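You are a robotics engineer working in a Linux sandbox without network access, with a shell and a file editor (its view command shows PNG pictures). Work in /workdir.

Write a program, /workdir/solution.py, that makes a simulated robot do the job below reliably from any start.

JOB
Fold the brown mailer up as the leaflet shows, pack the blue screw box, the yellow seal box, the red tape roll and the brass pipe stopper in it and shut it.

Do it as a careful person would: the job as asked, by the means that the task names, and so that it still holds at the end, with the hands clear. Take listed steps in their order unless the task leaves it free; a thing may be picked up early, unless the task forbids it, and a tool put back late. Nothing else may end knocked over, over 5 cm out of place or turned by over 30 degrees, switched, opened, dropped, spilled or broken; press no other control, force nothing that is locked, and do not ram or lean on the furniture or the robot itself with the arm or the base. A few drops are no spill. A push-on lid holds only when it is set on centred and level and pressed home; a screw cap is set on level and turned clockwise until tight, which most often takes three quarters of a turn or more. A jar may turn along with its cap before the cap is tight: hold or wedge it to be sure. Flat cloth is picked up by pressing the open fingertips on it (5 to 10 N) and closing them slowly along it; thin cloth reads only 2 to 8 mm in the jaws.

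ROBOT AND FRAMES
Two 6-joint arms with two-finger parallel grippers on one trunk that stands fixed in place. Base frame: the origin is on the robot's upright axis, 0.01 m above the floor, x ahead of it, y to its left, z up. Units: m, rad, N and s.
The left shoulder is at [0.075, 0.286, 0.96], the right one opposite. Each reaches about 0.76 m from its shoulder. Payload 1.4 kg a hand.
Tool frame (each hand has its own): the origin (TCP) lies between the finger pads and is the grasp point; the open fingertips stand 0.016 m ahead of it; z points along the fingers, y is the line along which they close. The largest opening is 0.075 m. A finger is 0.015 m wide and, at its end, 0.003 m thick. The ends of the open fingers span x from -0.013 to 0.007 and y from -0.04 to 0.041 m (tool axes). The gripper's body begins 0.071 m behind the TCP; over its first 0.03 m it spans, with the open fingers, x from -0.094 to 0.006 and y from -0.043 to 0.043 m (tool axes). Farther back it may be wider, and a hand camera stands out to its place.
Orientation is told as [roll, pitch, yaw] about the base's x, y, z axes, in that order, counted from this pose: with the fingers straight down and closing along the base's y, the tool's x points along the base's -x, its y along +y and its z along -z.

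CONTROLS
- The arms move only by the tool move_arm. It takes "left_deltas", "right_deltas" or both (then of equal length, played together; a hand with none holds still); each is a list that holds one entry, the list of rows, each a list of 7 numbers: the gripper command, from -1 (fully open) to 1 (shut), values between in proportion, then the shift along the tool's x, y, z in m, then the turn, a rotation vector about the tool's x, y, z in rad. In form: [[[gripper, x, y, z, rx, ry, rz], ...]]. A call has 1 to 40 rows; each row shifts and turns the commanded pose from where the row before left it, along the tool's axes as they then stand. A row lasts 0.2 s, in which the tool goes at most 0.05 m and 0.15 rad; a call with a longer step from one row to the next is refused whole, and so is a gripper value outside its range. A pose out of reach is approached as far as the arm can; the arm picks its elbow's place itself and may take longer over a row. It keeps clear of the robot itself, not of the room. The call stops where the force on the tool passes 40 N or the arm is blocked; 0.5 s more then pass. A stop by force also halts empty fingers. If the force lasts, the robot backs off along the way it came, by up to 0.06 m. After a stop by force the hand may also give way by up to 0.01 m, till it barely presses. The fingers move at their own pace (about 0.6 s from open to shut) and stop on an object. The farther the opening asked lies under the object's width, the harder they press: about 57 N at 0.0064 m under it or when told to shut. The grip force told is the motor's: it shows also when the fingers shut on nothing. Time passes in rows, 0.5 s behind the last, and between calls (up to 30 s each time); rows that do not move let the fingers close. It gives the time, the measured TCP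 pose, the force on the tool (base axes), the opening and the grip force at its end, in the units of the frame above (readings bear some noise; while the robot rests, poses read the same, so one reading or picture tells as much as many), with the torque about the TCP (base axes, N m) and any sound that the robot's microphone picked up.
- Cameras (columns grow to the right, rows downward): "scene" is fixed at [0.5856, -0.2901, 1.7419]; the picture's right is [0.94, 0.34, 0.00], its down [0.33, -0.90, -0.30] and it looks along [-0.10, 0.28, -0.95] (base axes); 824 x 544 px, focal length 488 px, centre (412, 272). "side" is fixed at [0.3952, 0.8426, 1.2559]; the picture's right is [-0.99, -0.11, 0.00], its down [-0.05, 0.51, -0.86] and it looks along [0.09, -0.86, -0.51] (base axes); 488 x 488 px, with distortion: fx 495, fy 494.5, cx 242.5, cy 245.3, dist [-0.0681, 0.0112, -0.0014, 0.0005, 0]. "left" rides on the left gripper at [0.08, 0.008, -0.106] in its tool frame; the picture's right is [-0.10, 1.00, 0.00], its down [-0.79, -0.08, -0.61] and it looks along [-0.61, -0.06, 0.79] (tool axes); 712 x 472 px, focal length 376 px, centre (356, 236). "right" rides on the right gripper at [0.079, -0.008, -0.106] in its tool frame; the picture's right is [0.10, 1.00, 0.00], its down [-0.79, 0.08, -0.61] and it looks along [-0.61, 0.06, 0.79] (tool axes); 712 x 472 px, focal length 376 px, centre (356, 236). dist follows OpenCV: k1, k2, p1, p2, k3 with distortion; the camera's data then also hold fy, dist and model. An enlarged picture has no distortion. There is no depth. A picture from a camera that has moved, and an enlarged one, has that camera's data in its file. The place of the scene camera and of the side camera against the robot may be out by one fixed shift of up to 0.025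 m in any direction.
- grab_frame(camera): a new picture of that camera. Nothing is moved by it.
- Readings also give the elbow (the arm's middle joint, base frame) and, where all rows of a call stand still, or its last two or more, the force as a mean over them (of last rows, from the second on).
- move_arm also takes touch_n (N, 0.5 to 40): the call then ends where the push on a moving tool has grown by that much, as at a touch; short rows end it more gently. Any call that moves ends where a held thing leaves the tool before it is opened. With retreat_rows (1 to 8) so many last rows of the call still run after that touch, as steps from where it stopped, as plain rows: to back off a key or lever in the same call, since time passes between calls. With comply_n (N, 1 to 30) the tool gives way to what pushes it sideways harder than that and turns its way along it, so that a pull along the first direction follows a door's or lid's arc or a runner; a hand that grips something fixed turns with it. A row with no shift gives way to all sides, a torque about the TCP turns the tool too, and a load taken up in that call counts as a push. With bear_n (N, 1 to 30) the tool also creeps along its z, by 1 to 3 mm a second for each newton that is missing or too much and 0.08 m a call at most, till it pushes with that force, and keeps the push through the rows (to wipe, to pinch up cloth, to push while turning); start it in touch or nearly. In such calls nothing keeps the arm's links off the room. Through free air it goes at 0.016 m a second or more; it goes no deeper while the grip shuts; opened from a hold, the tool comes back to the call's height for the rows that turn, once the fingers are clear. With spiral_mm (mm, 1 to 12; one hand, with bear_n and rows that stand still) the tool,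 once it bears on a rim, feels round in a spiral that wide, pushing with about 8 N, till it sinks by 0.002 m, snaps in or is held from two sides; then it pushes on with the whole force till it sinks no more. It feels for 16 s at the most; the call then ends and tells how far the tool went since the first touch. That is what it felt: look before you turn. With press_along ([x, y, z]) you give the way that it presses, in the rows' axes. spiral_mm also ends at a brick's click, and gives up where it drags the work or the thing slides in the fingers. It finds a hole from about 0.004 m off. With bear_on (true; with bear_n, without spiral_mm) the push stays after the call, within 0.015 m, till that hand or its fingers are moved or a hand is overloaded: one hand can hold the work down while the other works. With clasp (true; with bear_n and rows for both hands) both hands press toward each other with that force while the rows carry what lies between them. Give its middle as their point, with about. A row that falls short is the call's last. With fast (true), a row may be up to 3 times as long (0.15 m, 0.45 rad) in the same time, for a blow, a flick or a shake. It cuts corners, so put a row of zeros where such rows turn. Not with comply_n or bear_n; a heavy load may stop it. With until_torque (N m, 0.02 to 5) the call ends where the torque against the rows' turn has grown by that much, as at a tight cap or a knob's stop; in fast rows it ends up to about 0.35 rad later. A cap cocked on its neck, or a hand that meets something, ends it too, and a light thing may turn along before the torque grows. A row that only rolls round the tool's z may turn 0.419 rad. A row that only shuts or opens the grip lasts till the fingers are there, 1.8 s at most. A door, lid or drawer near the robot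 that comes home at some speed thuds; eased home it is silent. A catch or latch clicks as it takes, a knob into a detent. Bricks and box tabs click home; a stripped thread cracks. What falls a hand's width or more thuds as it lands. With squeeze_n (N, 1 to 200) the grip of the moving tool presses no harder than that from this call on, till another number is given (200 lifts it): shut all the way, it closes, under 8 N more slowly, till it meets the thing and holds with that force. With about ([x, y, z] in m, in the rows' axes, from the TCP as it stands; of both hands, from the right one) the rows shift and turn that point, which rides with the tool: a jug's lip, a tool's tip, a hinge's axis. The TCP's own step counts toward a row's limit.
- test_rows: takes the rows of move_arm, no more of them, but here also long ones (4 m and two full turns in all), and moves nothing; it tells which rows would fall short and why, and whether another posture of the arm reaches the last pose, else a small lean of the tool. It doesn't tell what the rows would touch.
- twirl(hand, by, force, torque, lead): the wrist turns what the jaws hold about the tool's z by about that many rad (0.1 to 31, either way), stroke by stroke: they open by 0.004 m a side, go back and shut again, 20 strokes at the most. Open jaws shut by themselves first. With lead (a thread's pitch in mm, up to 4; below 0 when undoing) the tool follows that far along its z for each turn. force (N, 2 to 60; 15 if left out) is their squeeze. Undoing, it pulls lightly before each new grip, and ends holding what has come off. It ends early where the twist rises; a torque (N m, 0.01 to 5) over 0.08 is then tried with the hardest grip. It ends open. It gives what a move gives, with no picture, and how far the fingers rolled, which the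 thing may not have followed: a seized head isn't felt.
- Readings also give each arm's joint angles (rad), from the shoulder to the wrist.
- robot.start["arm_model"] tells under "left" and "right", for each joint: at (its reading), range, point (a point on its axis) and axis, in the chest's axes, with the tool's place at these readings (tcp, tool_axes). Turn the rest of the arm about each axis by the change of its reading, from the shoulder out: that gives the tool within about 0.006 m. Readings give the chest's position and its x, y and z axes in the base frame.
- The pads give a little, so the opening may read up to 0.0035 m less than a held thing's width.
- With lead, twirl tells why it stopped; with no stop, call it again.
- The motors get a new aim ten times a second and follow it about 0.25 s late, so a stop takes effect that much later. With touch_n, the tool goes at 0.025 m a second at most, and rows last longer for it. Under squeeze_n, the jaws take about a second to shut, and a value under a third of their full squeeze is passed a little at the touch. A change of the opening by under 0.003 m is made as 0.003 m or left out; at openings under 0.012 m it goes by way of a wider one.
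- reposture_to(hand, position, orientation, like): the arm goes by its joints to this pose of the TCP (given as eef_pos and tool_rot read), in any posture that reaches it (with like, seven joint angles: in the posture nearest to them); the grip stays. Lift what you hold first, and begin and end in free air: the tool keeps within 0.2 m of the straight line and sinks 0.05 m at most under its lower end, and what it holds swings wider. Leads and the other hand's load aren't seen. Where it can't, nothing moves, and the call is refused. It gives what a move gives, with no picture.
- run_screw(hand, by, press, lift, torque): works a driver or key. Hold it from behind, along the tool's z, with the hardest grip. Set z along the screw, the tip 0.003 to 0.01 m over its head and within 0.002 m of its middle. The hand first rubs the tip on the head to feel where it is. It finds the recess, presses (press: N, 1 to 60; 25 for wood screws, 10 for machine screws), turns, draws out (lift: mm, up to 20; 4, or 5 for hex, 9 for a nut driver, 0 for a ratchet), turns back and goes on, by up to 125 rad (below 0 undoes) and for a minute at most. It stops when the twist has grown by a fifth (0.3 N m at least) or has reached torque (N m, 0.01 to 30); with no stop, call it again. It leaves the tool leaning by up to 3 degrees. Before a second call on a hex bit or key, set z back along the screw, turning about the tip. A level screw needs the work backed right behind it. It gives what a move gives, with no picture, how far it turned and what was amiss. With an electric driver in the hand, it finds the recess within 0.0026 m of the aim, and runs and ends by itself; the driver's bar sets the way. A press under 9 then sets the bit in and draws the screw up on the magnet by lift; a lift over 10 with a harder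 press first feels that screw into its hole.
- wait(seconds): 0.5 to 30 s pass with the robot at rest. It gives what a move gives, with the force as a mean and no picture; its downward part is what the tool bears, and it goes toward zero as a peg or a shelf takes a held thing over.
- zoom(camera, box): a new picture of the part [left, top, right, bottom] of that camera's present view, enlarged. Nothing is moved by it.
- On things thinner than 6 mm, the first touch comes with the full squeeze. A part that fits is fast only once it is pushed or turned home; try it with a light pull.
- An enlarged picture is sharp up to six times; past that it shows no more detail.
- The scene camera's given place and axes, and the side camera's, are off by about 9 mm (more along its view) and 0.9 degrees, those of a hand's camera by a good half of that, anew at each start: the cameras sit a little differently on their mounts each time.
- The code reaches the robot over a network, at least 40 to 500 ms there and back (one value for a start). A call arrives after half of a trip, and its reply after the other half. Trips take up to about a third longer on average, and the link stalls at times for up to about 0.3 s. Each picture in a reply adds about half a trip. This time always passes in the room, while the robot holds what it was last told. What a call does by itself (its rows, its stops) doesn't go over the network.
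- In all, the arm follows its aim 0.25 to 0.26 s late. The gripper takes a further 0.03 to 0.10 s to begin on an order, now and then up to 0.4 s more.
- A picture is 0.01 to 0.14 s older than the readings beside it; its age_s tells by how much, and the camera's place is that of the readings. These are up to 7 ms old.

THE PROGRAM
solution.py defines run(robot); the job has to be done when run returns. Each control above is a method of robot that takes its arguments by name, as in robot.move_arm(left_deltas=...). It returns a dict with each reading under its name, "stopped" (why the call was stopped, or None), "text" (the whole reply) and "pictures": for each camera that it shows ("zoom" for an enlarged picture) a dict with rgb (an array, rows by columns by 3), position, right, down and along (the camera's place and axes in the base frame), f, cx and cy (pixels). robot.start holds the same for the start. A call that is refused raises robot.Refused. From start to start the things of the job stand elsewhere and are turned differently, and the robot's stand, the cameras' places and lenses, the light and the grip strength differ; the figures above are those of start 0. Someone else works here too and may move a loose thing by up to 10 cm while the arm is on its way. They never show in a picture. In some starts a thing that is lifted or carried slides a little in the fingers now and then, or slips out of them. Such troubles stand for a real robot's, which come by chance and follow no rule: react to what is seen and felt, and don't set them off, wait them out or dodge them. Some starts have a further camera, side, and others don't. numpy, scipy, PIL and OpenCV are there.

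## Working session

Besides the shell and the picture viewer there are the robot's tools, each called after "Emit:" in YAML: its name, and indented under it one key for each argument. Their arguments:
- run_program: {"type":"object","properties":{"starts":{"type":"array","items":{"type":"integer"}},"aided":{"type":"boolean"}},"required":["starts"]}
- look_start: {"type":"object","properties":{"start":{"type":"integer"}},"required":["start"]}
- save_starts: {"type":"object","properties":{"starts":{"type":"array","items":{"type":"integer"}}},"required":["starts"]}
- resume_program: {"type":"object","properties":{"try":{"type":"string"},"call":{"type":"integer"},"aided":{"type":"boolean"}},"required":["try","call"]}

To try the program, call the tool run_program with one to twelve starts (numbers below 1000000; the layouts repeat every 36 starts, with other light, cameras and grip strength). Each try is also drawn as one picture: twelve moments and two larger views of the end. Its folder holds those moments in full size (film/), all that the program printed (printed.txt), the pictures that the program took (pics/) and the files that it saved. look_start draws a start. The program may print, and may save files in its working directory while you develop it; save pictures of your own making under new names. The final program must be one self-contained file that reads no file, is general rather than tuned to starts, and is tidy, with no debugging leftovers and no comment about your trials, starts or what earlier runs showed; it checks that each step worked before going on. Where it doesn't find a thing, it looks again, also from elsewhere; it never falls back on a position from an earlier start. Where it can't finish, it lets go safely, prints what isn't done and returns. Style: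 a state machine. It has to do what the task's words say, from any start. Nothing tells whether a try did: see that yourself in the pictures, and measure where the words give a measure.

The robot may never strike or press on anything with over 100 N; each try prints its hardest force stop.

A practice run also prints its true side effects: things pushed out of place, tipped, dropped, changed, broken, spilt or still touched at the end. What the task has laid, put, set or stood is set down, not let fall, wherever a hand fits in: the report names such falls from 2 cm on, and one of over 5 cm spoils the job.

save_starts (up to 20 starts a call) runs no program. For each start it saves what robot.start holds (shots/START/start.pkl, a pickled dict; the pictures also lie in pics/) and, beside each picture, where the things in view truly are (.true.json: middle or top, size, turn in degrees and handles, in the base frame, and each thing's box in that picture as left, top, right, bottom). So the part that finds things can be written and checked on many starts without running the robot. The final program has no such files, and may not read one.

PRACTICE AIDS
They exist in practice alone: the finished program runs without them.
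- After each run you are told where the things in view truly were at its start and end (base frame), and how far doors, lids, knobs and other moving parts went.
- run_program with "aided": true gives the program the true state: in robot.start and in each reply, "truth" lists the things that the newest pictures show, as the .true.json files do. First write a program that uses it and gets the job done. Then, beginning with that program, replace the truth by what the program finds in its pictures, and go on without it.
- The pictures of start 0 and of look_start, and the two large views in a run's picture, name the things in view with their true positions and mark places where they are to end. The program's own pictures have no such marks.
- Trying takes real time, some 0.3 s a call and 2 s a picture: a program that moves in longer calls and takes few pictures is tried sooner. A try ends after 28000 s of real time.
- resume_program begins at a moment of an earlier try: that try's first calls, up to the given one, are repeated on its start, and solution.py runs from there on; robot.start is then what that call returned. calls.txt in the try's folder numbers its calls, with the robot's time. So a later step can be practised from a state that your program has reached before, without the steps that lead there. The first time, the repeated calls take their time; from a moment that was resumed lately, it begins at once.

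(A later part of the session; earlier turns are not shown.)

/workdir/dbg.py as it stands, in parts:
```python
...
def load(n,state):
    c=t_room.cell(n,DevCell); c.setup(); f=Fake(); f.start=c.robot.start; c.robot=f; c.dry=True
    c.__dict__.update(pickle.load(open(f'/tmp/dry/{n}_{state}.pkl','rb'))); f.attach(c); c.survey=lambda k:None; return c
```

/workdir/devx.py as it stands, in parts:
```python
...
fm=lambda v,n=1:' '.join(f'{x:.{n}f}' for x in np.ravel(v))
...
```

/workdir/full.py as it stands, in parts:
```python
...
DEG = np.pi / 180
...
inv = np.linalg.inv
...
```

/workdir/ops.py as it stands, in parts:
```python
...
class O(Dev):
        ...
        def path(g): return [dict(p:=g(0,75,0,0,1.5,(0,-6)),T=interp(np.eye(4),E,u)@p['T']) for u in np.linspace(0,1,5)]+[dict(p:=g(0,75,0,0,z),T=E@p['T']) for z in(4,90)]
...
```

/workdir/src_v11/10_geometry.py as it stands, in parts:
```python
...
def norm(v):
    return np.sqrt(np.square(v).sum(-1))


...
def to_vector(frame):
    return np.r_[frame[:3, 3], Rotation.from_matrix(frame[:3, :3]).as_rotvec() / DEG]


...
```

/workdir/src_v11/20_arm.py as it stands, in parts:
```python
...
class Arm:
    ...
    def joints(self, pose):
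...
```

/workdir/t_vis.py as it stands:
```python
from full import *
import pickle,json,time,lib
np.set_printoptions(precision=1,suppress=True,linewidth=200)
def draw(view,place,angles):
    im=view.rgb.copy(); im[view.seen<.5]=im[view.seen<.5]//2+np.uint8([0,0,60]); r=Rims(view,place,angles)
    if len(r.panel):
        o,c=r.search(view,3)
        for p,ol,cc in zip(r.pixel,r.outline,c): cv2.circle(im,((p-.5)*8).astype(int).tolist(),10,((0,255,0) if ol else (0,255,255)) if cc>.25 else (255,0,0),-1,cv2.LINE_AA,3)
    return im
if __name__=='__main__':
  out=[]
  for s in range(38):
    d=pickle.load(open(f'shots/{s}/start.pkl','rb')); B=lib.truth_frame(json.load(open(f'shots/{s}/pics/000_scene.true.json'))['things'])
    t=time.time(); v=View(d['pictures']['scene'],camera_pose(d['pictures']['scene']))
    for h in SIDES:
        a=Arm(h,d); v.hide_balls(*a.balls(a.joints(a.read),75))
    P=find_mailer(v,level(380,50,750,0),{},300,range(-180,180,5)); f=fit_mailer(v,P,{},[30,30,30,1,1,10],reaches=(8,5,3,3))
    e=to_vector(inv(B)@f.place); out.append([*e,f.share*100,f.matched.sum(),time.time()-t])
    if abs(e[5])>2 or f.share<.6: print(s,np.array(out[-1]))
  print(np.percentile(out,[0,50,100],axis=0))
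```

```bash
cd /workdir && cat src/70_folding.py
```

```text
# ---------------------------------------------------------------- folding

CREASED = 78    # a wall that has been held at this angle stays half way up
WALL = 9.8      # thickness of a finished side wall


class Folder(Hands):
    """The ways in which one hand, or both, work the card."""

    def lift(self, name):
        """Stands on the parent with one finger, catches the flap's edge with the other and tips it up."""
        top, press, squeeze = (48, 20, 10) if 'ear' in name else (41, 23, 14) if 'inner' in name else (48, 25, 18)
        length = span(name)
        width = min(OPEN, length + 16)
        inner, flat = (length - width) * .58, -CARD / width / DEG
        jaws = self.choose(grips(name), lambda jaws: [jaws(0, OPEN, -1, inner, HOVER)] + [
            jaws(tilt, length, -1, 0, FACE, (0, -press)) for tilt in (0, top)], pitches=range(-30, 31, 10))
        self.travel(jaws.side, jaws(0, OPEN, -1, inner, HOVER))
        if not self.recognise(self.view(jaws.side)) or norm(jaws.tip(-1)[:2] - (inner, 0)) > 25:
            raise Setback('the blank is not where it was')
        tilt = flat - .8
        jaws.land(tilt, width, -1, inner)
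        for _ in range(3):
            jaws.move([jaws(tilt, width, -1, inner, FACE, (0, -press))], pace=8)
            jaws.trim[2] -= np.clip((jaws.force()[2] + press) / 3.5, -3, 3)
            if abs(jaws.tilt() - flat) < .8:
                break
            tilt -= np.clip(jaws.tilt() - flat, -1, 1)
        jaws.move([jaws(tilt + more, length - inner, -1, inner, FACE, (0, -press), length + 2)
                   for more in (0, 0, .3, .6)], squeeze=squeeze)
        width = jaws.arm.width
        jaws.move([jaws(top * part, width + (length - 3 - width) * part, -1, inner + (width - length) * part,
                        FACE + part, (-.2 * squeeze * sin(top * part), -press), 0)
                   for part in np.r_[-.02, np.linspace(.02, 1, 12)]], squeeze=squeeze)
        self.dwell()
        width, inner, rest = jaws.arm.width, jaws.tip(-1)[0] - 1, rest_after(top) - 4
        if width > length - 12:
            back = [jaws(top + (rest - top) * part, width + (length + 3 - width) * part, -1, inner, FACE + 1,
                         (0, -press + (press - 3) * part)) for part in np.linspace(0, 1, 5)]
            back += [jaws(rest, length + 6, -1, inner - 1, 4), jaws(rest / 2, OPEN, -1, inner - 7, 10)]
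        else:
            back = [jaws(jaws.tilt(), width, -1, inner, 20)]
        jaws.move(back + [jaws(0, OPEN, -1, -10, HOVER + 10)])
        self.recognise(self.view(jaws.side), {name: range(0, 50, 4)})

    def pinching(self, jaws, name, tilt, depth=20, spare=7):
        """The steps that straddle a raised flap, and those that close on it, which turns it to 90 + tilt."""
        length, start = span(name), self.angles[name]
        depth = min(depth, (length * sin(start) - 1 - spare * abs(sin(tilt))) / cos(tilt))

        def closing(angle, push, more=None, deep=depth):
            width = min(OPEN, depth * np.tan((90 + tilt - angle) * DEG) + CARD)
            return jaws(tilt, width, 1, length * cos(angle) + deep * sin(tilt) + FACE,
                        length * sin(angle) - deep * cos(tilt), (0, -push),
                        min(OPEN, width + more) if more else 0).folding({name: angle})
        return ([closing(start, 0, 2 * spare + 10, -20), closing(start, 0, 2 * spare)],
                [closing(start, 0)] * 3 + [closing(start + (90 + tilt - start) * part ** 1.5, 3)
                                           for part in np.linspace(.2, 1, 8)])

    def pinch(self, jaws, name, tilt):
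        """Takes a raised flap by its faces; gives the grip's distance from the crease."""
        straddle, close = self.pinching(jaws, name, tilt)
        self.travel(jaws.side, straddle[0])
        jaws.move(straddle[1:])
        jaws.move(close, squeeze=25)
        jaws.move(close[-1:] * 2)
        jaws.expect()
        return jaws.tip()[2] / cos(tilt) - 5 * abs(sin(jaws.pitch))

    def bend(self, name, turned, top):
        """Pinches a raised flap whose parent lies on the table, turns it so far and pushes it on to top with one finger."""
        def pushing(jaws, radius, angle, tilt, width, share=1):
            along, back = np.array([cos(angle), sin(angle)]), np.array([sin(angle), -cos(angle)])
            force = -(back + .8 * sin(angle) * along) * share * moment(name, angle) / radius
            return jaws(tilt, width, 1, *radius * along + FACE * back, force).folding({name: angle})

        def onward(jaws, radius):
            return ([jaws.on_flap(angle, radius, 5).folding({name: angle}) for angle in np.linspace(90 + tilt, turned, 10)]
                    + [pushing(jaws, radius, *part)
                       for part in np.linspace((turned, turned - 98, 13), (top, 8, 30), 12 * (top > turned))])

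        def back(jaws, radius):
            if top > turned:
                return [*(pushing(jaws, radius, *part) for part in np.linspace((top, 8, 30, 1), (90, 8, 45, 0), 7)),
                        jaws(0, OPEN, 0, 0, span(name) + 25)]
            return [jaws.on_flap(angle, radius + out, 0, grip).folding({name: angle}) for angle, out, grip in (
                (top - 20, 0, 0), (top - 40, 0, 0), (98, 0, 0), (90, 0, 30), (90, 0, 60), (90, 45, OPEN))]

        def steps(jaws):
            return self.pinching(jaws, name, tilt)[0] + onward(jaws, span(name) - 18)[::3] + back(jaws, span(name) - 18)[-1:]
        tilt = max(-20, self.angles[name] - 90)
        jaws = self.choose(grips(name), steps, pitches=range(-42, 43, 7))
        radius = self.pinch(jaws, name, tilt)
        jaws.move(onward(jaws, radius), pace=8)
        self.dwell()
        self.see('bent')
        jaws.move(back(jaws, radius), pace=8)
        self.angles[name] = 88
        self.recognise(self.view(jaws.side), {name: range(16, 112, 4)})

    def swing_ear(self, side):
        """Takes an ear of the standing front wall from above, turns it about its crease and leaves the wall upright."""
        name, down, top, rest = f'{side} front ear', SIGN[side], 160, 94

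        def at(jaws, angle, wall, height=38, grip=0):
            step = jaws.on_flap(angle, 33, 0, grip, down * (23.5 - height)).folding({name: angle})
            return self.along(step, name, {'front wall': wall})

        def steps(jaws):
            first = self.angles[name]
            start = max(22, first)
            return [*(jaws(start - 90, CARD, 0, 34 * cos(first), 34 * sin(first), grip=50, y=down * (23.5 - height))
                      for height in (90, 38)),
                    *[at(jaws, start, 88)] * 3, *(at(jaws, angle, 89) for angle in np.linspace(start, top, 8)),
                    *(at(jaws, angle, 90.5) for angle in np.linspace(top, rest, 5)[1:]),
                    *[at(jaws, rest, 90.5, grip=30)] * 2, at(jaws, rest, 86, 90, OPEN)]
        jaws = self.choose([crease(name, self.angles)], steps, self.presser, pitches=down * np.arange(60, 121, 10))
        self.press(*jaws.partners)
        self.take(jaws, steps(jaws)[:5])
        jaws.move(steps(jaws)[5:13])
        self.dwell()
        self.see('swung')
        jaws.expect()
        jaws.move(steps(jaws)[13:])
        self.angles.update({name: rest, 'front wall': 87})
        self.recognise(self.view(jaws.side), {name: range(-20, 104, 4)})
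        self.withdraw(other(jaws.side))

    def by_ear(self, jaws, angle, grip=0, push=0):
        """The step with the fingers on an ear of the back wall while that stands at this angle."""
        step = jaws(0, CARD, 0, 0, 24, grip=grip, y=5)
        return replace(self.along(step.folding({'back wall': 0}), 'back wall', {'back wall': angle}), force=-push * Z)

    def over_ear(self, jaws, angle):
        return self.by_ear(replace(jaws, pitch=15 - angle), angle).back(55, 60)

    def raise_back(self, sides, top, after, partner):
        """Chooses a hand to turn the back wall up to top by an ear and to make some steps after that; gives all its steps."""
        def steps(jaws):
            return [self.over_ear(jaws, start), self.by_ear(jaws, start, 44), *[self.by_ear(jaws, start)] * 3,
                    *(self.by_ear(jaws, angle, 0, 8) for angle in np.linspace(start, top, 8)), *after(jaws)]
        start = self.angles.get('back wall', 0)
        jaws = self.choose([shift(*PANELS[f'{side} back ear'].pivot) for side in sides], steps, partner,
                           sides=sides, pitches=range(-51, -26, 4))
        return jaws, steps(jaws)

    def crease_back(self):
        """Bends the back wall, so that it stays part way up; the open fingers then calm the base, or the lid tips it."""
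        def after(jaws):
            return [self.by_ear(jaws, 66, 0, 3), self.by_ear(jaws, 44), *[self.by_ear(jaws, 44, 40)] * 2,
                    *(replace(jaws, pitch=15)(0, 44, 0, 0, z, (0, -push), y=y).folding({'back wall': 45})
                      for y, z, push in ((-25, 38, 0), (-52, 30, 0), (-64, 14, 0), *[(-64, FACE, 8)] * 8, (-64, 10, 0),
                                         (-64, 85, 0)))]
        jaws, path = self.raise_back(SIDES, 87, after, None)
        self.take(jaws, path[:5])
        jaws.move(path[5:13])
        self.dwell()
        jaws.expect()
        jaws.move(path[13:], pace=8)
        self.angles['back wall'] = 45

    def hold_back(self):
        """Holds the back wall upright with the left hand; gives the right hand's bearings for its side wall."""
        jaws, path = self.raise_back(['left'], 91, lambda jaws: [self.by_ear(jaws, 91, 0, 18)], self.side_hands)
        self.take(jaws, path[:5])
        path = path[5:]
        for _ in range(3):
            jaws.move(path)
            self.angles['back wall'] = 91
            self.recognise(self.overhead(apply(self.place, (0, 50, 80)), 220), {'back wall': range(60, 105, 2)})
            if abs(self.angles['back wall'] - 90.5) < 2:
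                return jaws.partners
            path = [self.along(path[-1].folding({}), 'back wall', {'back wall': 91})]
        raise Setback('the back wall does not come upright')

    def raised(self, jaws, angle, force):
        """The step that holds a side flap by its inner wall with its outer wall at this angle."""
        inner, outer = f'{jaws.side} inner wall', f'{jaws.side} outer wall'
        pinched = self.pinching(jaws, inner, -25)[1][-1]
        step = self.along(pinched, inner, {outer: angle, inner: np.interp(angle, (0, CREASED), (65, 12))})
        return replace(step, force=jaws.frame[:3, :3] @ [-sin(angle), 0, cos(angle)] * force)

    def raising(self, jaws):
        return (self.pinching(jaws, f'{jaws.side} inner wall', -25)[0]
                + [self.raised(jaws, angle, 1 + angle / 45) for angle in np.linspace(13, CREASED, 6)])

    def rolling(self, jaws):
        """The steps that roll a side flap over the ears between the open fingers."""
        def folded(angle, radius, tilt):
            """The inner wall lies at this angle to the table."""
            x, z = -7 + radius * cos(angle) + FACE * sin(angle), 67 + radius * sin(angle) - FACE * cos(angle)
            return jaws(tilt, (FACE - x) / cos(tilt), -1, x, z, (-4, -4)).folding(
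                {outer: 90, top: (angle - 90) / 2, inner: (angle - 90) / 2})
        outer, top, inner = (f'{jaws.side} {part}' for part in ('outer wall', 'wall top', 'inner wall'))
        return [jaws(-40, OPEN, -1, 90, 88),
                jaws(-40, OPEN, -1, 40, 93, (-2, 0)).folding({outer: 60, inner: 35}),
                jaws(-40, OPEN, -1, -8, 97, (-2, 0)).folding({outer: 80, top: 10, inner: 40}),
                jaws(-40, 60, -1, -27, 86, (-2, -2)).folding({outer: 90, top: 20, inner: 45}),
                *(folded(*stage) for stage in ((180, 24, -40), (205, 24, -40), (225, 28, -36), (240, 35, -26),
                                               (250, 42, -14), (260, 44, -7), (270, 45, -3)))]

    def side_hands(self, holder, holding):
        """The other hand's best bearings to roll the flap on its side and, if that still lies flat, to raise it."""
        side = other(holder)
        work = [(crease(f'{side} outer wall', along=SIGN[side] * 30), self.rolling, (39, 42, 45))]
        if self.angles.get(f'{side} outer wall', 0) < 25:
            work.append((crease(f'{side} inner wall'), self.raising, (10, 20, 25, 30, 35, 40)))
        return [self.options([frame], lambda jaws: [step.folding({**step.angles, 'back wall': 90}) for step in steps(jaws)],
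                             [side], SIGN[side] * np.array(pitches), beside=self.sweep(holder, holding[-1:]))[0]
                for frame, steps, pitches in work]

    def raise_side(self, jaws):
        """Takes a side flap by its inner wall and creases its outer wall, while the other hand holds the box."""
        self.pinch(jaws, f'{jaws.side} inner wall', -25)
        jaws.move(self.raising(jaws)[2:], pace=8)
        self.see('raised', (0, 0, 0), 160)
        jaws.expect()
        self.dwell()
        last = self.raised(jaws, 47, 0)
        jaws.move([self.raised(jaws, 62, 2), last] + [replace(last, width=40)] * 2 + [last.back(45, OPEN)])
        self.angles.update({f'{jaws.side} outer wall': 45, f'{jaws.side} inner wall': 25})

    def roll(self, jaws):
        """Rolls a creased side flap over the ears and presses its tabs home with the palm."""
        side, path = jaws.side, self.rolling(jaws)
        self.travel(side, path[0])
        self.heard = ''
        jaws.move(path[1:], pace=6, spin=3)
        self.see('roll', (SIGN[side] * 60, 0, 30), 130)
        self.angles.update(path[-1].angles)
        for _ in range(4):      # the tabs ride up on the base only while the fingers ease off
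            if jaws.arm.width < 12.5:
                break
            jaws.move([jaws(2, jaws.arm.width + 7, 1, FACE + 2, 24)] * 2 + [jaws(-6, 9, 1, FACE, 25, (-3, 0))] * 3)
            self.see('pump', (SIGN[side] * 60, 0, 30), 130)
        jaws.move([jaws.palming(0, (-3.5, jaws.palm()[1], z), push) for z, push in ((76, 4), (70, 10))],
                  pace=5, spin=3, squeeze=6)
        for _ in range(5):      # a hard grip brings the tabs over their slots, a loose one lets them slide in
            for width, push, squeeze in ((0, 14, 45), (0, 24, 5), (0, 25, 5), (14, 25, 45)):
                jaws.move([jaws.palming(width, jaws.palm(), push)] * 7, squeeze=squeeze)
            self.see(f'press {jaws.palm()} {jaws.force()}', (SIGN[side] * 60, 0, 30), 130)
            if self.heard.count('click') >= 2:
                break
        else:
            raise Setback('the tabs did not click home')
        self.angles.update(dict.fromkeys([*path[-1].angles, f'{side} front ear', f'{side} back ear', 'front wall',
                                          'back wall'], 90))

    def hold_wall(self):
        """Holds the box down by its finished right wall; gives the left hand's bearings for the other wall."""
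        def steps(jaws):
            return [jaws(0, WALL, 0, CARD / 2 - WALL / 2, z, (0, -push), grip)
                    for z, push, grip in ((95, 0, 50), (35, 0, 44), *[(35, 0, 0)] * 3, (35, 15, 0))]
        jaws = self.choose([crease('right outer wall', along=10)], steps, self.side_hands, sides=['right'], pitches=(33, 39, 45))
        self.take(jaws, steps(jaws), WALL)
        return jaws.partners

    def steadying(self, jaws):
        return [jaws.on_flap(90, *part) for part in ((95, 0, 50), (40, 0, 44), *[(40, 0, 0)] * 3, (40, 10, 0))]

    def steadier(self, side, steps):
        """The best bearing of a hand to hold the box by its front wall while the one on this side makes its steps."""
        return self.options(grips('front wall'), self.steadying, [other(side)], range(-30, 31, 10),
                            beside=self.sweep(side, steps))[:1]

    def steady(self, jaws):
        self.take(jaws, self.steadying(jaws))
        self.place = self.place @ shift(y=-jaws.tip()[0])

    def crease_tuck(self):
        """Pinches the tuck of the standing lid and bends it over, while the other hand holds the box."""
        def steps(jaws):
            parts = [(first, 85, 0, 50), (first, 32, 0, 44), *[(first, 32, 0, 0)] * 3,
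                     *((angle, 32, moment('tuck', angle, first) / span('lid'), 0) for angle in np.linspace(first, top, 9)),
                     (60, 32, 1, 0), (rest, 32, 0, 0), *[(rest, 32, 0, 40)] * 2, (rest, 85, 0, 44)]
            return [jaws.on_flap(*part).folding({'tuck': part[0]}) for part in parts]
        first, top, rest = self.angles.get('tuck', 0), 76, 43
        jaws = self.choose([crease('tuck', self.angles, along) for along in (-45, 0, 45)], steps, self.steadier,
                           pitches=(-62, -54, -46, -38, 38, 46, 54, 62))
        self.steady(*jaws.partners)
        self.take(jaws, steps(jaws)[:5])
        jaws.move(steps(jaws)[5:14])
        self.dwell()
        self.see('tuck', (0, 20, 120), 130)
        jaws.expect()
        jaws.move(steps(jaws)[14:])
        self.angles['tuck'] = rest
        self.park(jaws.side)
        self.release(other(jaws.side), 40)

    def fold_wing(self, side, last):
        """Pushes a wing of the standing lid round and clamps it against the lid, while the other hand holds the box.

        After the last wing that other hand has to reach the tuck.
        """
        name, sign, first = f'{side} wing', SIGN[side], self.angles.get(f'{side} wing', 0)

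        def steps(jaws):
            return [jaws.sweeping(name, first - 50, 0, 45), jaws.sweeping(name, first - 50, 0, 12),
                    *(jaws.sweeping(name, angle) for angle in np.linspace(first, 160, 17)),
                    *[jaws.sweeping(name, 170, grip=0)] * 3]

        def partner(side, path):
            return self.steadier(side, path) + (self.lid_hands(side, path[-1])[:1] if last else [])
        jaws = self.choose([crease(name, self.angles, -sign * 22)], lambda jaws: steps(jaws)[::3], partner, sides=[side],
                           pitches=[-sign * pitch for pitch in (42, 48, 54)], flips=[sign])
        self.steady(jaws.partners[0])
        self.travel(side, steps(jaws)[0])
        jaws.move(steps(jaws)[1:], pace=8, spin=4, squeeze=25)
        self.see('sweep', (sign * 50, 20, 90), 130)
        jaws.expect(3 * CARD)
        self.angles[name] = 172
        self.dwell()
        return jaws

    def free_wing(self, jaws):
        name = f'{jaws.side} wing'
        self.angles[name] = rest_after(self.angles[name])
        jaws.move([*(jaws.sweeping(name, angle) for angle in (160, 140, 120, 95)),
                   jaws.sweeping(name, 80, 0), jaws.sweeping(name, 80, 0, 45)], pace=8)

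    def tucking(self, jaws):
        first = self.angles.get('tuck', 0)
        return [jaws.sweeping('tuck', first - 45, 0, 25), jaws.sweeping('tuck', first - 45, 0, 8),
                *(jaws.sweeping('tuck', angle, radius=34, lean=np.interp(angle, (45, 100), (0, 30)), grip=grip)
                  for angle, grip in np.linspace((first, 25 + first / 2), (112, 52), 13))]

    def lowering(self, jaws, held):
        def at(step, lid, push):
            return replace(self.along(step.folding({'tuck': 105}), 'lid', {'lid': lid}), force=-push * Z)
        deep = apply(inv(jaws.frame) @ held.pose, jaws.arm.tip + Y * jaws.flip * held.width / 2)[0] - 3
        return [*(at(held, lid, 3) for lid in np.linspace(0, 66, 9)),
                *(at(jaws(tilt, width, 1, deep, -FACE), lid, push) for tilt, width, lid, push in (
                    (-132, held.width + 6, 66, 4), (-145, 58, 66, 4), (-160, 72, 69, 4), (-168, 72, 76, 6),
                    (-175, 72, 83, 7), (-178, 72, 87, 9)))]

    def lid_hands(self, side, clamping):
        """The bearings of the hand that shuts the lid while the one on this side clamps it."""
        return self.options([crease('tuck', self.angles, SIGN[side] * 25)],
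                            lambda jaws: self.tucking(jaws)[::2] + self.lowering(jaws, self.tucking(jaws)[-1])[::2],
                            [other(side)], [-SIGN[side] * pitch for pitch in (28, 36, 44)], beside=self.sweep(side, [clamping]))

    def shut_lid(self, clamp):
        """While one hand clamps the lid, the other folds the tuck down on a wing; then it leads the lid down by that fold."""
        jaws = clamp.partners[1]
        self.p('tuck', jaws.flip, jaws.pitch, fm(jaws.ease,2))
        path = self.tucking(jaws)
        self.travel(jaws.side, path[0])
        jaws.move(path[1:], pace=8)
        jaws.move([replace(path[-1], width=0)], squeeze=16)
        self.see('V', (0, 20, 120), 130)
        jaws.expect(32, 14)
        held = Step(jaws.arm.pose(), jaws.arm.width - 2)
        jaws.move([replace(held, force=-5 * Z)])
        self.free_wing(clamp)
        path = self.lowering(jaws, held)
        jaws.move(path[:7], pace=15, spin=8)
        lag = path[6].pose[:3, 3] - jaws.arm.pose()[:3, 3]
        self.see(f'lower {lag}', (0, 0, 90), 130)
        jaws.move([step.moved(shift(*lag)) for step in path[7:]], pace=15, spin=8)
        self.see('lower', (0, 0, 90), 130)
        self.angles.update({'lid': 88, 'tuck': 90})
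        self.withdraw(jaws.side)

    def press_lid(self):
        """Presses the lid down; tells whether it has come level with the walls."""
        jaws = self.choose([shift(0, -30, span('back wall'))], self.pressing, pitches=range(-30, 31, 15))
        self.travel(jaws.side, self.pressing(jaws)[0])
        jaws.move([jaws(0, 60, 0, 0, -1, (0, -push)) for push in (0, 14)], pace=6)
        self.dwell(10)
        home = jaws.tip()[2] < 3
        self.see(f'home {jaws.tip()} {jaws.force()}')
        self.withdraw(jaws.side)
        return home
```

```bash
cd /workdir && cat src/80_packing.py src/90_job.py; cat devx.py fr rs ed.py build.py
```

```text
# ---------------------------------------------------------------- packing

STOWAGE = np.array([(-60, -46), (60, 51)])      # the part of the base that the wings and the tuck leave free
FAR = 565       # up to here from its shoulder, a hand takes a thing however it is turned
GENTLY = 15
ASKEW = 28      # a thing that is let go at less than this angle settles on its foot
# x, y and heading of the box about which each hand reaches into it best
PACKING = {'right': (375, 90, -96), 'left': (375, 220, -45)}


@dataclass
class Errand:
    """How a thing gets into the box: the jaws that take it, where it will lie, and the steps that set it there."""
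    ease: float
    askew: float = 0
    jaws: Jaws = None
    packed: Lying = None
    steps: list = ()


class Packer(Folder):
    """Takes the goods from the tray into the box."""

    def extent(self, jaws, thing):
        """The size of a thing between these jaws, across them and upward."""
        return thing.size if thing.rounding else abs((inv(jaws.frame) @ thing.frame)[:3, :3]) @ thing.size

    def taking(self, jaws, thing):
        """The steps that straddle a thing and lift it."""
        width, low = min(OPEN, self.extent(jaws, thing)[0] + 22), max(2, thing.size[2] / 2 - 8)
        steps = [jaws(0, width, 0, 0, low + up) for up in (45, 0, 45)]
        return steps + [steps[0].back(50, width)]

    def stowed(self, size, rounding):
        """Where a thing lies as far in a back corner of the box as it and the fingers beside it have room."""
        thing = Lying(shift(z=FACE), size, rounding)
        fingers = list(product((-size[0] / 2 - 6, size[0] / 2 + 6), (-10, 0, 10), [0]))
        points = np.r_[thing.outline()[::3], thing.outline()[::9] / 2, fingers]
        spots = np.array(list(product(*np.linspace(STOWAGE[0] + size[:2] / 2, STOWAGE[1] - size[:2] / 2, 21).T, [0])))
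        gaps = np.min([packed.beside(spots[:, None] + points).min(1) for packed in self.packed.values()], 0, initial=8)
        return thing.moved(shift(*spots[np.argmax(100 * gaps + abs(spots[:, 0]) + 1.1 * spots[:, 1])]))

    def setting(self, side, packed, lean):
        """The steps that set a thing down which was taken at this lean, and how far it is then from level."""
        x, y, _ = packed.frame[:3, 3]
        jaws, size = Jaws(self, side, packed.frame, -1, np.interp(y, (-24, 33), (18, 45))), packed.size     # under the lid
        tilt = np.sign(x) * np.interp(abs(x) + size[0] / 2, (48, 66), (0, 11))      # away from the side wall
        low = max(2, size[2] / 2 - 8) + dot(size[:2], abs(sin(np.array([tilt, jaws.pitch - lean])))) / 2 - 2
        return ([jaws(tilt, size[0] + 10, 0, 0, z, y=back) for z, back in ((105, -20), (80, 0), (low + 12, 0), (low, 0))],
                abs(jaws.pitch - lean))

    def errand(self, name, sides=SIDES):
        """The most comfortable way to take a thing and to set it into the box, and of those the most nearly level one."""
        thing, self.handled, errands = self.things[name], name, [Errand(-1)]
        stowed = cache(lambda *size: self.stowed(np.array(size), thing.rounding))
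        for side in sides:
            outward = heading(axes(X, thing.frame[:3, 3] - self.arms[side].shoulder, Z)) - heading(thing.frame)
            yaws = outward + np.arange(0, 360, 30) if thing.rounding else range(0, 360, 90)
            for jaws in self.options([inv(self.place) @ thing.frame @ turn(2, yaw * DEG) for yaw in yaws],
                                     lambda jaws: self.taking(jaws, thing), [side], (14, 22, 30, 38), [-1], first=ENDS)[:6]:
                if jaws.ease >= 0:
                    packed = stowed(*self.extent(jaws, thing).round())
                    steps, askew = self.setting(side, packed, jaws.pitch)
                    errands.append(Errand(min(jaws.ease, self.ease(side, steps), (ASKEW - askew) / 50),
                                          askew, jaws, packed, steps))
        self.handled = None
        return max(errands, key=lambda errand: min(errand.ease, 2 * EASY) - errand.askew / 1000)

    def with_tray_at(self, place):
        """The loose things as they lie once the tray has been drawn to this place."""
        tray = self.things[TRAY]
        return {name: thing.moved(place @ inv(tray.frame)) if tray.beside(thing.frame[:3, 3]) < 0 else thing
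                for name, thing in self.things.items()}

    def tray_hand(self, goal):
        """The best hand, and its steps, to draw the tray to the goal by its rim."""
        tray, things = self.things[TRAY], self.things
        frames = [tray.frame @ turn(2, k * np.pi / 2) @ shift(tray.size[k % 2] / 2 - 1.5, part * tray.size[1 - k % 2])
                  for k, part in product(range(4), (-.35, 0, .35))]
        frames = [inv(self.place) @ frame for frame in frames
                  if all(thing.beside(frame[:3, 3]) > 20 for thing in things.values() if thing is not tray)]
        self.things = {}
        jaws, path = self.towing(frames, tray.frame, goal, (90, 8, 24), False)
        self.things = things
        return jaws, path

    def draw_tray(self, goal):
        jaws, path = self.tray_hand(goal)
        self.p('tray', fm(self.things[TRAY].frame[:2,3],0), '->', fm(goal[:2,3],0), jaws.side, jaws.pitch, fm(jaws.ease,2))
        if jaws.ease < 0:
            raise Setback('no hand can draw the tray')
        self.draw(jaws, path, 25)
        self.things = self.with_tray_at(goal)
        if not self.search(TRAY) or norm(self.things[TRAY].frame[:2, 3] - goal[:2, 3]) > 20:
            raise Setback('the tray did not come along')

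    def fetch_tray(self):
        """Draws the tray near enough for a hand to take the goods on it, and moves the box out of the way of that."""
        def gap(place):
            points = apply(place @ inv(tray.frame), tray.outline())
            return min(OVERHANG - 5 - outside(self.table, points).max(),
                       np.inf if self.leaflet is None else outside(self.leaflet, points).min() - 40)

        def near(place):
            return all(norm((self.with_tray_at(place)[name].frame[:3, 3] - self.arms[side].shoulder)[:2]) < FAR
                       for name in goods)

        def rate():
            low = apply(self.place, self.rims()[self.rims()[:, 2] < 50])
            ease = min(tray.moved(between(tray.frame, goal, part) @ inv(tray.frame)).beside(low).min()
                       for part in np.linspace(0, 1, 5)) / 100 - .1
            self.things, self.packed = self.with_tray_at(goal), dict(packed)
            for name in goods:
                if ease >= 0:
                    errand = self.errand(name, [side])
                    ease, self.packed[name] = min(ease, errand.ease), errand.packed
                    del self.things[name]
            self.things, self.packed = things, packed
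            return ease if ease < 0 or near(tray.frame) else min(ease, self.tray_hand(goal)[0].ease)
        things, packed, tray = self.things, self.packed, self.things[TRAY]
        goods = [name for name in GOODS if name in things and tray.beside(things[name].frame[:3, 3]) < 0]
        for side, self.station in PACKING.items():
            for goal in free_places(tray.frame, tray.frame, gap, 3, fits=near):
                if rate() > TIGHT or self.bring(rate, TIGHT / 2, False):
                    if not near(tray.frame):
                        self.draw_tray(goal)
                    return
        raise Setback('there is no place for the tray within reach')

    def pack(self, name):
        """Takes a thing, after a last look at it by the hand's camera, and sets it down in the box."""
        errand = self.within_reach(lambda: self.errand(name))
        jaws, side, arm, before = errand.jaws, errand.jaws.side, errand.jaws.arm, self.things[name]
        self.park(other(side))
        near = self.hover(side, before.frame[:3, 3], 100)
        thing = find_thing(self.view(side), KINDS[name], self.floor(name)) if near else before
        if thing is None or norm(thing.frame[:3, 3] - before.frame[:3, 3]) > 20:
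            raise Setback(f'the {name} is not where it was')
        turned = 0 if thing.rounding else (heading(thing.frame) - heading(jaws.frame) + 45) % 90 - 45
        jaws.local = inv(self.place) @ level(*thing.frame[:3, 3], heading(jaws.frame) + turned)
        size, path = self.extent(jaws, thing), self.taking(jaws, thing)
        self.travel(side, path[0])
        jaws.move(path[1:2] * 2)
        jaws.move([replace(path[1], width=0)], squeeze=GENTLY)
        self.p('grip', name, side, jaws.pitch, fm(size[:2],0), fm(arm.width), 'd', fm(thing.frame[:3, 3] - before.frame[:3, 3],0))
        jaws.expect(size[0], 7)
        jaws.move([replace(step, width=0) for step in path[2:]], squeeze=GENTLY)
        jaws.expect(size[0], 7)
        path, arm.load = errand.steps, norm(size[:2]) / 2
        self.travel(side, replace(path[0], width=0), GENTLY)
        jaws.expect(size[0], 7)
        jaws.move([replace(step, width=0) for step in path[1:]], pace=10, squeeze=GENTLY)
        jaws.expect(size[0], 7)
        arm.load = 0
        jaws.move(path[-1:] * 3 + path[::-1])
        self.see(f'set {to_vector(errand.packed.frame)[[0,1,5]]} {errand.askew:.0f}', cam=side)
        self.packed[name] = errand.packed
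        del self.things[name]

# ---------------------------------------------------------------- the job

# x, y and heading of the mailer about which the arms reach each part of the work best
FLAT_WORK, WALL_WORK, WING_WORK, LID_WORK = (385, 110, -50), (425, 100, -84), (370, 50, -80), (360, 50, -98)
RAISED = 17     # from this angle on a finger fits under a flap
AJAR = (30, 60), (50, 60), (70, 60), (80, 30), (55, 90)     # angles of lid and tuck on a box that is not shut
TRIES = 4


class Job(Packer):
    """The states of the job: each one does what is still missing of its part and gives the next state."""

    home = None     # where the tray stood

    def find_blank(self):
        self.survey(3)
        self.map_table()
        return self.centre_blank

    def centre_blank(self):
        self.station = FLAT_WORK
        self.locate()
        self.bring()
        return self.calibrate_arms

    def calibrate_arms(self):
        self.survey(len(GAUGING))
        for side in SIDES:
            self.feel_tips(side)
        self.search(TRAY)
        return self.lift_edges

    def stand(self, name, least, *bent_to):
        """Raises a flap of the flat blank until it stays at the least angle or more."""
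        for _ in range(5):
            if self.angles.get(name, 0) >= least:
                return
            self.locate()
            if self.angles.get(name, 0) < RAISED:
                self.lift(name)
            else:
                self.bend(name, *bent_to)
        raise Setback(f'the {name} does not stay up')

    def lift_edges(self):
        for name in ('left inner wall', 'right inner wall', 'left back ear', 'right back ear', 'front wall'):
            self.stand(name, RAISED)
        return self.stand_flaps

    def stand_flaps(self):
        """Close to the trunk, a standing right ear is in the way of the hand that bends the front wall."""
        self.stand('left back ear', 85, 128, 158)
        if self.place[0, 3] > 355:
            self.stand('right back ear', 85, 128, 158)
        self.stand('front wall', 83, 149, 149)
        self.angles.update({f'{side} front ear': -14 for side in SIDES})      # the table has bent them back
        self.stand('right back ear', 85, 128, 158)
        return self.crease_back_wall

    def crease_back_wall(self):
        self.locate()
        self.crease_back()
        self.locate({'back wall': range(0, 60, 2)})
        if self.angles['back wall'] < 30:
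            raise Setback('the back wall does not stay up')
        return self.turn_front_ears

    def turn_front_ears(self):
        self.station = WALL_WORK
        self.bring()
        for side in SIDES:
            name = f'{side} front ear'
            if self.angles[name] < 85 or self.angles['front wall'] < 82:
                self.locate()
                self.swing_ear(side)
            if self.angles[name] < 85:
                raise Setback(f'the {name} does not stay in')
        self.locate({'front wall': range(68, 93, 4)})
        if self.angles['front wall'] < 82:
            raise Setback('the front wall leans out')
        return self.lock_right_wall

    def lock_wall(self, rolling, *raising):
        for jaws in raising:
            self.raise_side(jaws)
        self.roll(rolling)
        self.release(other(rolling.side), 40)
        self.release(rolling.side, 30)

    def lock_right_wall(self):
        self.locate({'back wall': range(0, 60, 2)})
        self.lock_wall(*self.hold_back())
        return self.lock_left_wall

    def lock_left_wall(self):
        self.locate()
        self.lock_wall(*self.hold_wall())
        return self.bring_tray

    def bring_tray(self):
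        self.locate()
        for name in (TRAY, *GOODS):
            self.search(name)
        if TRAY in self.things:
            self.home = self.things[TRAY].frame if self.home is None else self.home
            self.fetch_tray()
        return self.pack_goods

    def pack_goods(self):
        for name in GOODS:
            if name not in self.packed:
                self.locate()
                if not self.search(name):
                    raise Setback(f'the {name} is not to be seen')
                self.pack(name)
        return self.return_tray

    def return_tray(self):
        if self.home is not None and self.search(TRAY) and norm((self.things[TRAY].frame - self.home)[:2, 3]) > 15:
            frame = self.things[TRAY].frame
            self.draw_tray(level(*self.home[:3, 3], heading(frame) + (heading(self.home) - heading(frame) + 90) % 180 - 90))
        return self.fold_right_wing

    def fold_right_wing(self):
        self.station = WING_WORK
        self.locate()
        self.free_wing(self.fold_wing('right', False))
        self.release('left', 40)
        return self.fold_tuck

    def fold_tuck(self):
        self.locate()
        self.crease_tuck()
        self.locate({'tuck': range(0, 70, 4)})
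        if self.angles['tuck'] < 30:
            raise Setback('the tuck does not stay bent')
        return self.shut_box

    def shut_box(self):
        self.station = LID_WORK
        self.locate()
        clamp = self.fold_wing('left', True)
        self.release('right', 40)
        self.shut_lid(clamp)
        return self.seat_lid

    def seat_lid(self):
        self.locate()
        home = self.press_lid()
        self.park(*SIDES)
        view, shares = self.overhead(apply(self.place, (0, 0, 60)), 200), []
        for self.angles['lid'], self.angles['tuck'] in (*AJAR, (90, 90)):
            shares.append(self.match(view).share)
        if not home or shares[-1] < max(shares) - .05:
            raise Setback('the lid does not stay shut')

    def let_go(self):
        """Frees both hands and parks them, as far as that goes."""
        for side, arm in self.arms.items():
            arm.load = 0
            if abs(arm.joints(arm.read) - PARKED).max() > .15:
                with suppress(Setback, self.robot.Refused):
                    self.release(side, min(OPEN, max(40, arm.width + 10)))
        for side in SIDES * 2:
            with suppress(Setback, self.robot.Refused):
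                self.park(side)

    def work(self, state):
        """Runs the states; one that meets with a setback is begun again."""
        tries = 0
        while state:
            try:
                self.p('==', self.n, state.__name__)
                state, tries = state(), 0
            except (Setback, self.robot.Refused) as setback:
                print(f'Setback in {state.__name__}: {setback}')
                self.p('!!', self.n, setback); self.failed()
                self.let_go()
                tries += 1
                if tries == TRIES:
                    print('Not done:', state.__name__.replace('_', ' '), 'and all that follows it.')
                    return
        print('The mailer is folded, packed and shut.')


def run(robot):
    job = Job(robot)
    job.work(job.find_blank)
import sys,os,copy,pickle,json
sys.path.insert(0,'/workdir')
import full
from full import *
import lib
from t_vis import draw
def short(n): return {'tuck':'tf','left wing':'llw','right wing':'rlw'}.get(n) or ''.join(w[0] for w in n.split())
fm=lambda v,n=1:' '.join(f'{x:.{n}f}' for x in np.ravel(v))
class DevMixin:
    def setup(s,call=0,st=None):
        s.log=open('log.txt','w'); s.n=call; s.st=st or {}; s.npic=0; s.truth={}; s.dry=False; s.verbose=0
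    def p(s,*a): print(*a,file=s.log,flush=True)
    def save(s):
        s.st[s.n]=pickle.dumps({k:v for k,v in s.__dict__.items() if k not in('robot','log','st','n','npic','lastview','truth','heard','dry')}); pickle.dump(s.st,open('st.pkl','wb'))
    def call(s,name,**a):
        if name!='move_arm': s.save()
        r=super().call(name,**a); s.n+=1; s.t=r.get('t')
        if name in('zoom','grab_frame'): s.truth={t['name'].replace('brown mailer ',''):t for t in r.get('truth',[])}
        for k,v in r.items():
            if name not in('zoom','grab_frame') and not k.startswith(('left','right','chest','truth','pictures','text','stopped','arm_model','stops')) and k!='t': s.p(f'  c{s.n}',k,v)
        if r.get('stopped'): s.p(f'  c{s.n} STOP',r['stopped'][:110])
        for l in r['text'].split('\n'):
            if any(w in l.lower() for w in ('out of reach',)): s.p(f'  c{s.n} !!',l[:170])
        s.save(); return r
    def view(s,camera,box=None):
        s.lastview=v=super().view(camera,box); return v
    def shot(s,v,place=None,angles=None):
        cv2.imwrite(f'v{s.npic}.png',draw(v,s.place if place is None else place,s.angles if angles is None else angles)[...,::-1]); cv2.imwrite(f'r{s.npic}.png',v.rgb[...,::-1])
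        pickle.dump(dict(pose=v.pose,focal=v.focal,centre=v.centre,seen=np.packbits(v.seen>.5),place=s.place,angles=s.angles,truth=s.truth),open(f'r{s.npic}.pkl','wb')); s.npic+=1
    def true_angles(s): return ' '.join(f"{''.join(w[0] for w in k.split())}{t['now']:.0f}" for k,t in sorted(s.truth.items()) if abs(t.get('now',0))>1.5 and (abs(t.get('now',0)-90)>1.6 or 'lid' in k or 'tuck' in k))
    def match(s,view,free=None,**k):
        f=super().match(view,free,**k); s.shot(view,f.place,f.angles)
        s.p(f'V{s.npic-1} c{s.n} {f.share:.2f}/{f.matched.sum():.0f} d',fm(to_vector(inv(s.place)@f.place)[[0,1,2,5]],0),*[f'{short(n)}={f.angles.get(n,0):.0f}/{f.matched[NAMES.index(n)]}' for n in free or()],'|',s.true_angles()); return f
    def see(s,note='',P=(0,0,30),r=150,cam='scene'):
        if cam=='side':
            c=s.robot.start['pictures']['side']; uv,z=lib.project(c,apply(s.place,P)); k=r*c['f']/z; uv=np.clip(uv,k,c['rgb'].shape[1::-1]-k*np.ones(2)); v=s.view('side',[*uv-k,*uv+k]); v.seen[:]=1
        else: v=s.overhead(apply(s.place,P),r) if cam=='scene' else s.view(cam)
        if cam=='scene' and 'front wall' not in s.truth:
            t=s.truth; s.overhead(apply(s.place,(0,0,30)),45); s.truth={**t,**s.truth}
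        s.shot(v); s.p(f'S{s.npic-1} c{s.n}',note,s.true_angles(),s.true_place())
    def true_place(s):
        t=s.truth.get('brown mailer')
        return '@'+fm(apply(inv(s.place),np.array(t['centre'])*1000),0)+f" y{t['yaw']-heading(s.place):.0f} t{t['tilt']}"+s.true_goods() if t else ''
    def true_goods(s):
        t=s.truth['brown mailer']; F=inv(level(*np.array(t['centre'])*1000,t['yaw']))
        return ''.join(f" {n.split()[0]}:{fm(p,0)}/{(s.truth[n]['yaw']-t['yaw']+45)%90-45:.0f}/{s.truth[n]['tilt']:.0f}" for n in GOODS if n in s.truth and abs(p:=apply(F,np.array(s.truth[n]['centre'])*1000)).max()<95)
    def watch(s,side,P,eye):
        a=s.arms[side]; P,eye=apply(s.place,P),apply(s.place,eye)
        st=max((Step(axes(eye,X,P-eye)@turn(2,r*DEG)@turn(0,-12*DEG)@inv(a.mount),OPEN) for r in range(0,360,15)),key=lambda t:s.ease(side,[t]))
        s.p('watch',fm(s.ease(side,[st]),2)); s.travel(side,st)
    def choose(s,*a,**k):
        j=super().choose(*a,**k); s.p('choose',j.side,j.flip,j.pitch,fm(j.local[:3,3],0),f'ease {j.ease:.2f}',*[f'| {k.flip} {k.pitch} {fm(k.local[:2,3],0)}' for k in j.partners]); return j
    def choose_pair(s,*a,**k):
        j0=super().choose_pair(*a,**k); s.p('pair',*[f'{j.side} {j.flip} {j.pitch} {fm(j.local[:2,3],0)} e{j.ease:.2f} |' for j in (j0,j0.holder)]); return j0
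    def send(s,orders,pace,*a):
        s.save(); super().send(orders,pace,*a)
        for h in orders:
            e=to_vector(inv(s.arms[h].order)@s.arms[h].read)
            if pace>40 and (norm(e[:3])>4 or norm(e[3:])>1.2): s.p(f'  c{s.n} travel err',fm(e))
    def move(s,paths,**k):
        try: super().move(paths,**k)
        except Setback as e:
            if 'cannot' in str(e):
                for h,st in paths.items(): q=s.arms[h].aim(st)[1]; s.p('  lee',fm(s.arms[h].leeway(q),2),'room',fm(s.room(h,s.arms[h].aim(st),st[0].width,None)),'q',fm(q[-1]/DEG,0))
            raise
    def tell(s,j,note=''):
        a=j.arm; s.p(f' c{s.n} {note} in',fm(j.tip(-1)),'out',fm(j.tip(1)[::2]),f'a{j.tilt():.1f} w{a.width:.1f} F',fm(a.force@j.frame[:3,:3],0))
class DevCell(DevMixin,Job): pass
def rundir(run):
    import glob
    if run=='-': return sorted(glob.glob('/workdir/runs/*'))[-1]
    n,_,k=str(run).partition('/'); return glob.glob(f'/workdir/runs/{int(n):03d}_start{k or "*"}')[0]
class Shim:
    def __init__(s,robot,start): s._r=robot; s.start=start
    def __getattr__(s,k): return getattr(s._r,k)
def make(robot,run=None,call=0):
    if run is None:
        c=DevCell(robot); c.setup(); pickle.dump({k:v for k,v in robot.start.items()},open('start.pkl','wb')); return c
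    import glob,shutil
    d=rundir(run); shutil.copy(d+'/start.pkl','start.pkl')
    c=DevCell(Shim(robot,pickle.load(open('start.pkl','rb')))); st={k:v for k,v in pickle.load(open(d+'/st.pkl','rb')).items() if k<=call}
    c.__dict__.update(pickle.loads(st[call])); c.setup(call,st)
    if hasattr(type(robot),'dry'): robot.attach(c); c.dry=True
    return c

_move=Jaws.move
def _told(j,steps,**k):
    import inspect
    f=inspect.stack()[1]
    try: _move(j,steps,**k)
    finally:
        if getattr(j.cell,'verbose',1) and (not j.cell.dry or 'v' in sys.argv): j.cell.tell(j,f.function)
Jaws.move=_told

def why(c,side,steps,beside=None):
    a=c.arms[side]; q,o=a.aim(steps); b=np.r_[q-a.offset,o]; wd=max(s.width for s in steps); out=[]
    for qq,s in zip(q,steps):
        ce,r=a.balls(qq,s.width); fr=c.place@panel_frames({**c.angles,**s.angles})
        d=box_distance((ce-fr[:,None,:3,3])@fr[:,:3,:3],*BOUNDS)-r; d=np.r_[d,[ce[:,2]-c.place[2,3]-r]]; d[:,:BLADES]=99
        i,k=np.unravel_index(d.argmin(),d.shape); out.append((d.min(),f'{d.min():.0f}:{short((NAMES+["T"])[i])}/{k}'))
    L=np.c_[b-a.low,a.high-b,b[:,2]-.5]; i,k=np.unravel_index(L.argmin(),L.shape)
    return f'lee {L.min():.2f}(J{k%6+1}{"-+s"[k//6]}@{i%len(steps)}{"o"*(i//len(steps))}) trunk {c.room(side,(q,o),wd,None):.0f} oth {c.room(side,(q,o),wd,beside):.0f} clut {(c.clutter(a.balls(q,wd)[0])-r).min():.0f} card {min(out)[1]}@{np.argmin([o[0] for o in out])} q {fm(q[[0,-1],1:]/DEG,0)}'

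def _do(c,f,*a): c.p('==',c.n,f.__name__,*[x for x in a if isinstance(x,str)]); return f(*a)
DevMixin.do=_do
np.set_printoptions(precision=1,suppress=True)
DevMixin.why=why
full.fm=fm
_opt=Hands.options
def _options(s,frames,steps,*a,**k):
    o=_opt(s,frames,steps,*a,**k)
    if 'o' in sys.argv:
        for j in o[:8]: s.p('   opt',j.side,j.flip,j.pitch,fm(j.local[:3,3],0),why(s,j.side,steps(j),k.get('beside')))
    return o
DevCell.options=_options

class Halt(Exception): pass
def _failed(c):
    import traceback
    c.p('   at',*[x.name for x in traceback.extract_tb(sys.exc_info()[2])][1:]); c.fails=getattr(c,'fails',0)+1
    c.see('failed',(0,0,30),200)
    if c.fails>=getattr(c,'maxfails',99): raise Halt
DevMixin.failed=_failed
def go(c,state,maxfails=1,last=None):
    c.fails=0; c.maxfails=maxfails
    if last: setattr(DevCell,last,lambda c:None)
    try: c.work(getattr(c,state))
    except Halt: pass
#!/bin/sh
cat > /workdir/solution.py <<F
import sys; sys.path.insert(0,'/workdir')
from devx import *
def run(robot):
    c=make(robot); ${2:-pass}
    go(c,'find_blank',${1:-3})
F
cd /workdir; python3 build.py
#!/bin/sh
# rs RUN CALL STATE [maxfails] [last] [extra code]
cat > /workdir/solution.py <<F
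import sys; sys.path.insert(0,'/workdir')
from devx import *
def run(robot):
    c=make(robot,'$1',$2); ${6:-pass}
    go(c,'$3',${4:-1},'$5')
F
cd /workdir; python3 build.py
import re
def sub(f,a,b,n=1):
    f=find(f); s=open(f).read(); assert s.count(a)>=1,(f,a); assert n==0 or s.count(a)==1,('many',f,a); open(f,'w').write(s.replace(a,b))
def find(f):
    import glob; return glob.glob(f'/workdir/src/{f}*')[0] if f[0].isdigit() else '/workdir/'+f
def span_of(s,name):
    m=re.search(r'^( *)(@\w+\n *)?(def|class) '+name+r'\b.*\n',s,re.M); assert m,name
    e=re.search(r'^ {0,%d}\S'%len(m[1]),s[m.end():],re.M); end=m.end()+e.start() if e else len(s)
    return m.start(),len(s[:end].rstrip('\n'))+1
def put(f,name,text):
    f=find(f); s=open(f).read(); a,b=span_of(s,name); open(f,'w').write(s[:a]+text.strip('\n')+'\n'+s[b:] if text else s[:a]+s[b:].lstrip('\n'))
def get(f,name):
    s=open(find(f)).read(); a,b=span_of(s,name); return s[a:b]
if __name__=='__main__':
    import sys,glob
    for n in sys.argv[1:]:
        for f in sorted(glob.glob('/workdir/src/*.py')):
            try: t=get(f[9:],n)
            except AssertionError: continue
            print('#',f[13:15]); print(t)
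import glob,sys
s='\n\n'.join(open(f).read().strip('\n')+'\n' for f in sorted(glob.glob('/workdir/src/*.py')))
open('/workdir/full.py','w').write(s)
if 'final' in sys.argv: open('/workdir/solution.py','w').write(s)
```

```bash
cd /workdir && cat > /tmp/defl.py <<'E'
import sys; sys.path.insert(0,'/workdir')
from devx import *
import glob,re
for d in sorted(glob.glob('/workdir/runs/*'))[-int(sys.argv[1]):]:
    try: st=pickle.load(open(d+'/st.pkl','rb'))
    except Exception as e: continue
    log=open(d+'/log.txt').read(); stops={int(m[1]):m[2] for m in re.finditer(r'c(\d+) STOP (.*)',log)}
    rows=[]
    for k,v in st.items():
        try: s=pickle.loads(v)
        except Exception: break
        for a in s['arms'].values():
            e=to_vector(inv(a.order)@a.read); dq=a.joints(a.order)-a.joints(a.read)
            rows.append((round(norm(e[3:]),1),round(norm(e[:3])),k,a.side[0],fm(dq/DEG,0)))
    rows.sort(reverse=True); print(d[-12:],{k:v[:40] for k,v in stops.items() if 'left the' not in v})
    seen=[]
    for r in rows:
        if all(abs(r[2]-k)>5 for k in seen): print('   ',r); seen.append(r[2])
        if len(seen)>4: break
E
python3 /tmp/defl.py 4; grep -n "c9[0-9]\|c8[0-9]" runs/093_start41/log.txt | head -30; sed -n 85,100p runs/093_start41/calls.txt | cut -c1-200
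```

```text
/093_start39 {}
    (np.float64(0.7), 4, 57, 'r', '-0 0 -0 -0 -0 0')
    (np.float64(0.6), 2, 65, 'r', '-1 -0 -0 0 0 -0')
    (np.float64(0.6), 2, 50, 'l', '-0 -0 0 -0 -0 0')
    (np.float64(0.6), 2, 15, 'r', '-0 0 -0 -0 -0 0')
    (np.float64(0.6), 1, 36, 'r', '0 -0 0 -0 0 1')
/093_start41 {102: 'stopped (left hand): the arm was blocked', 115: 'stopped (left hand): the arm was blocked'}
    (np.float64(26.1), 113, 115, 'l', '-0 1 -0 -26 1 5')
    (np.float64(25.1), 107, 102, 'l', '0 0 -0 -24 3 5')
    (np.float64(20.1), 86, 88, 'l', '-0 0 -0 -19 3 4')
    (np.float64(18.0), 76, 128, 'l', '-0 0 -0 -17 3 5')
    (np.float64(16.7), 74, 33, 'r', '-0 1 -1 -17 -1 1')
/093_start48 {}
    (np.float64(23.1), 109, 148, 'l', '-0 1 2 19 -1 4')
    (np.float64(20.7), 87, 110, 'l', '0 0 1 -20 1 5')
    (np.float64(19.2), 70, 161, 'l', '-0 1 1 -15 10 -6')
    (np.float64(16.6), 62, 136, 'l', '0 0 1 -15 -6 4')
    (np.float64(16.1), 73, 274, 'l', '-0 1 2 13 -3 -1')
/093_start53 {47: 'stopped in row 2 (left hand): the force '}
    (np.float64(20.6), 90, 109, 'l', '0 1 -0 -20 1 4')
    (np.float64(19.4), 73, 170, 'l', '-0 2 -1 -13 11 -6')
    (np.float64(17.4), 68, 134, 'l', '0 1 -0 -15 -5 4')
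    (np.float64(15.8), 71, 157, 'l', '-0 2 1 13 8 -4')
    (np.float64(15.0), 70, 145, 'l', '0 1 1 13 4 -3')
20:V6 c80 0.93/498 d 0 0 -0 -0 | 
22:V7 c82 0.88/121 d -3 -1 -2 -1 | 
23:V8 c91 0.90/160 d -3 7 -1 -2 liw=7/56 | liw5
24:V9 c93 0.93/501 d 3 -0 2 0 | liw5
26:V10 c95 0.89/121 d -3 -1 -1 -1 | liw5
85 225.5 s move_arm
86 226.3 s move_arm
87 227.7 s move_arm
88 231.5 s move_arm
89 239.1 s wait
90 242.8 s move_arm
91 242.9 s grab_frame
92 247.0 s move_arm
93 247.1 s zoom
94 251.3 s move_arm
95 251.4 s grab_frame
96 253.2 s move_arm
97 255.4 s move_arm
98 257.2 s move_arm
99 258.0 s move_arm
100 259.4 s move_arm
```

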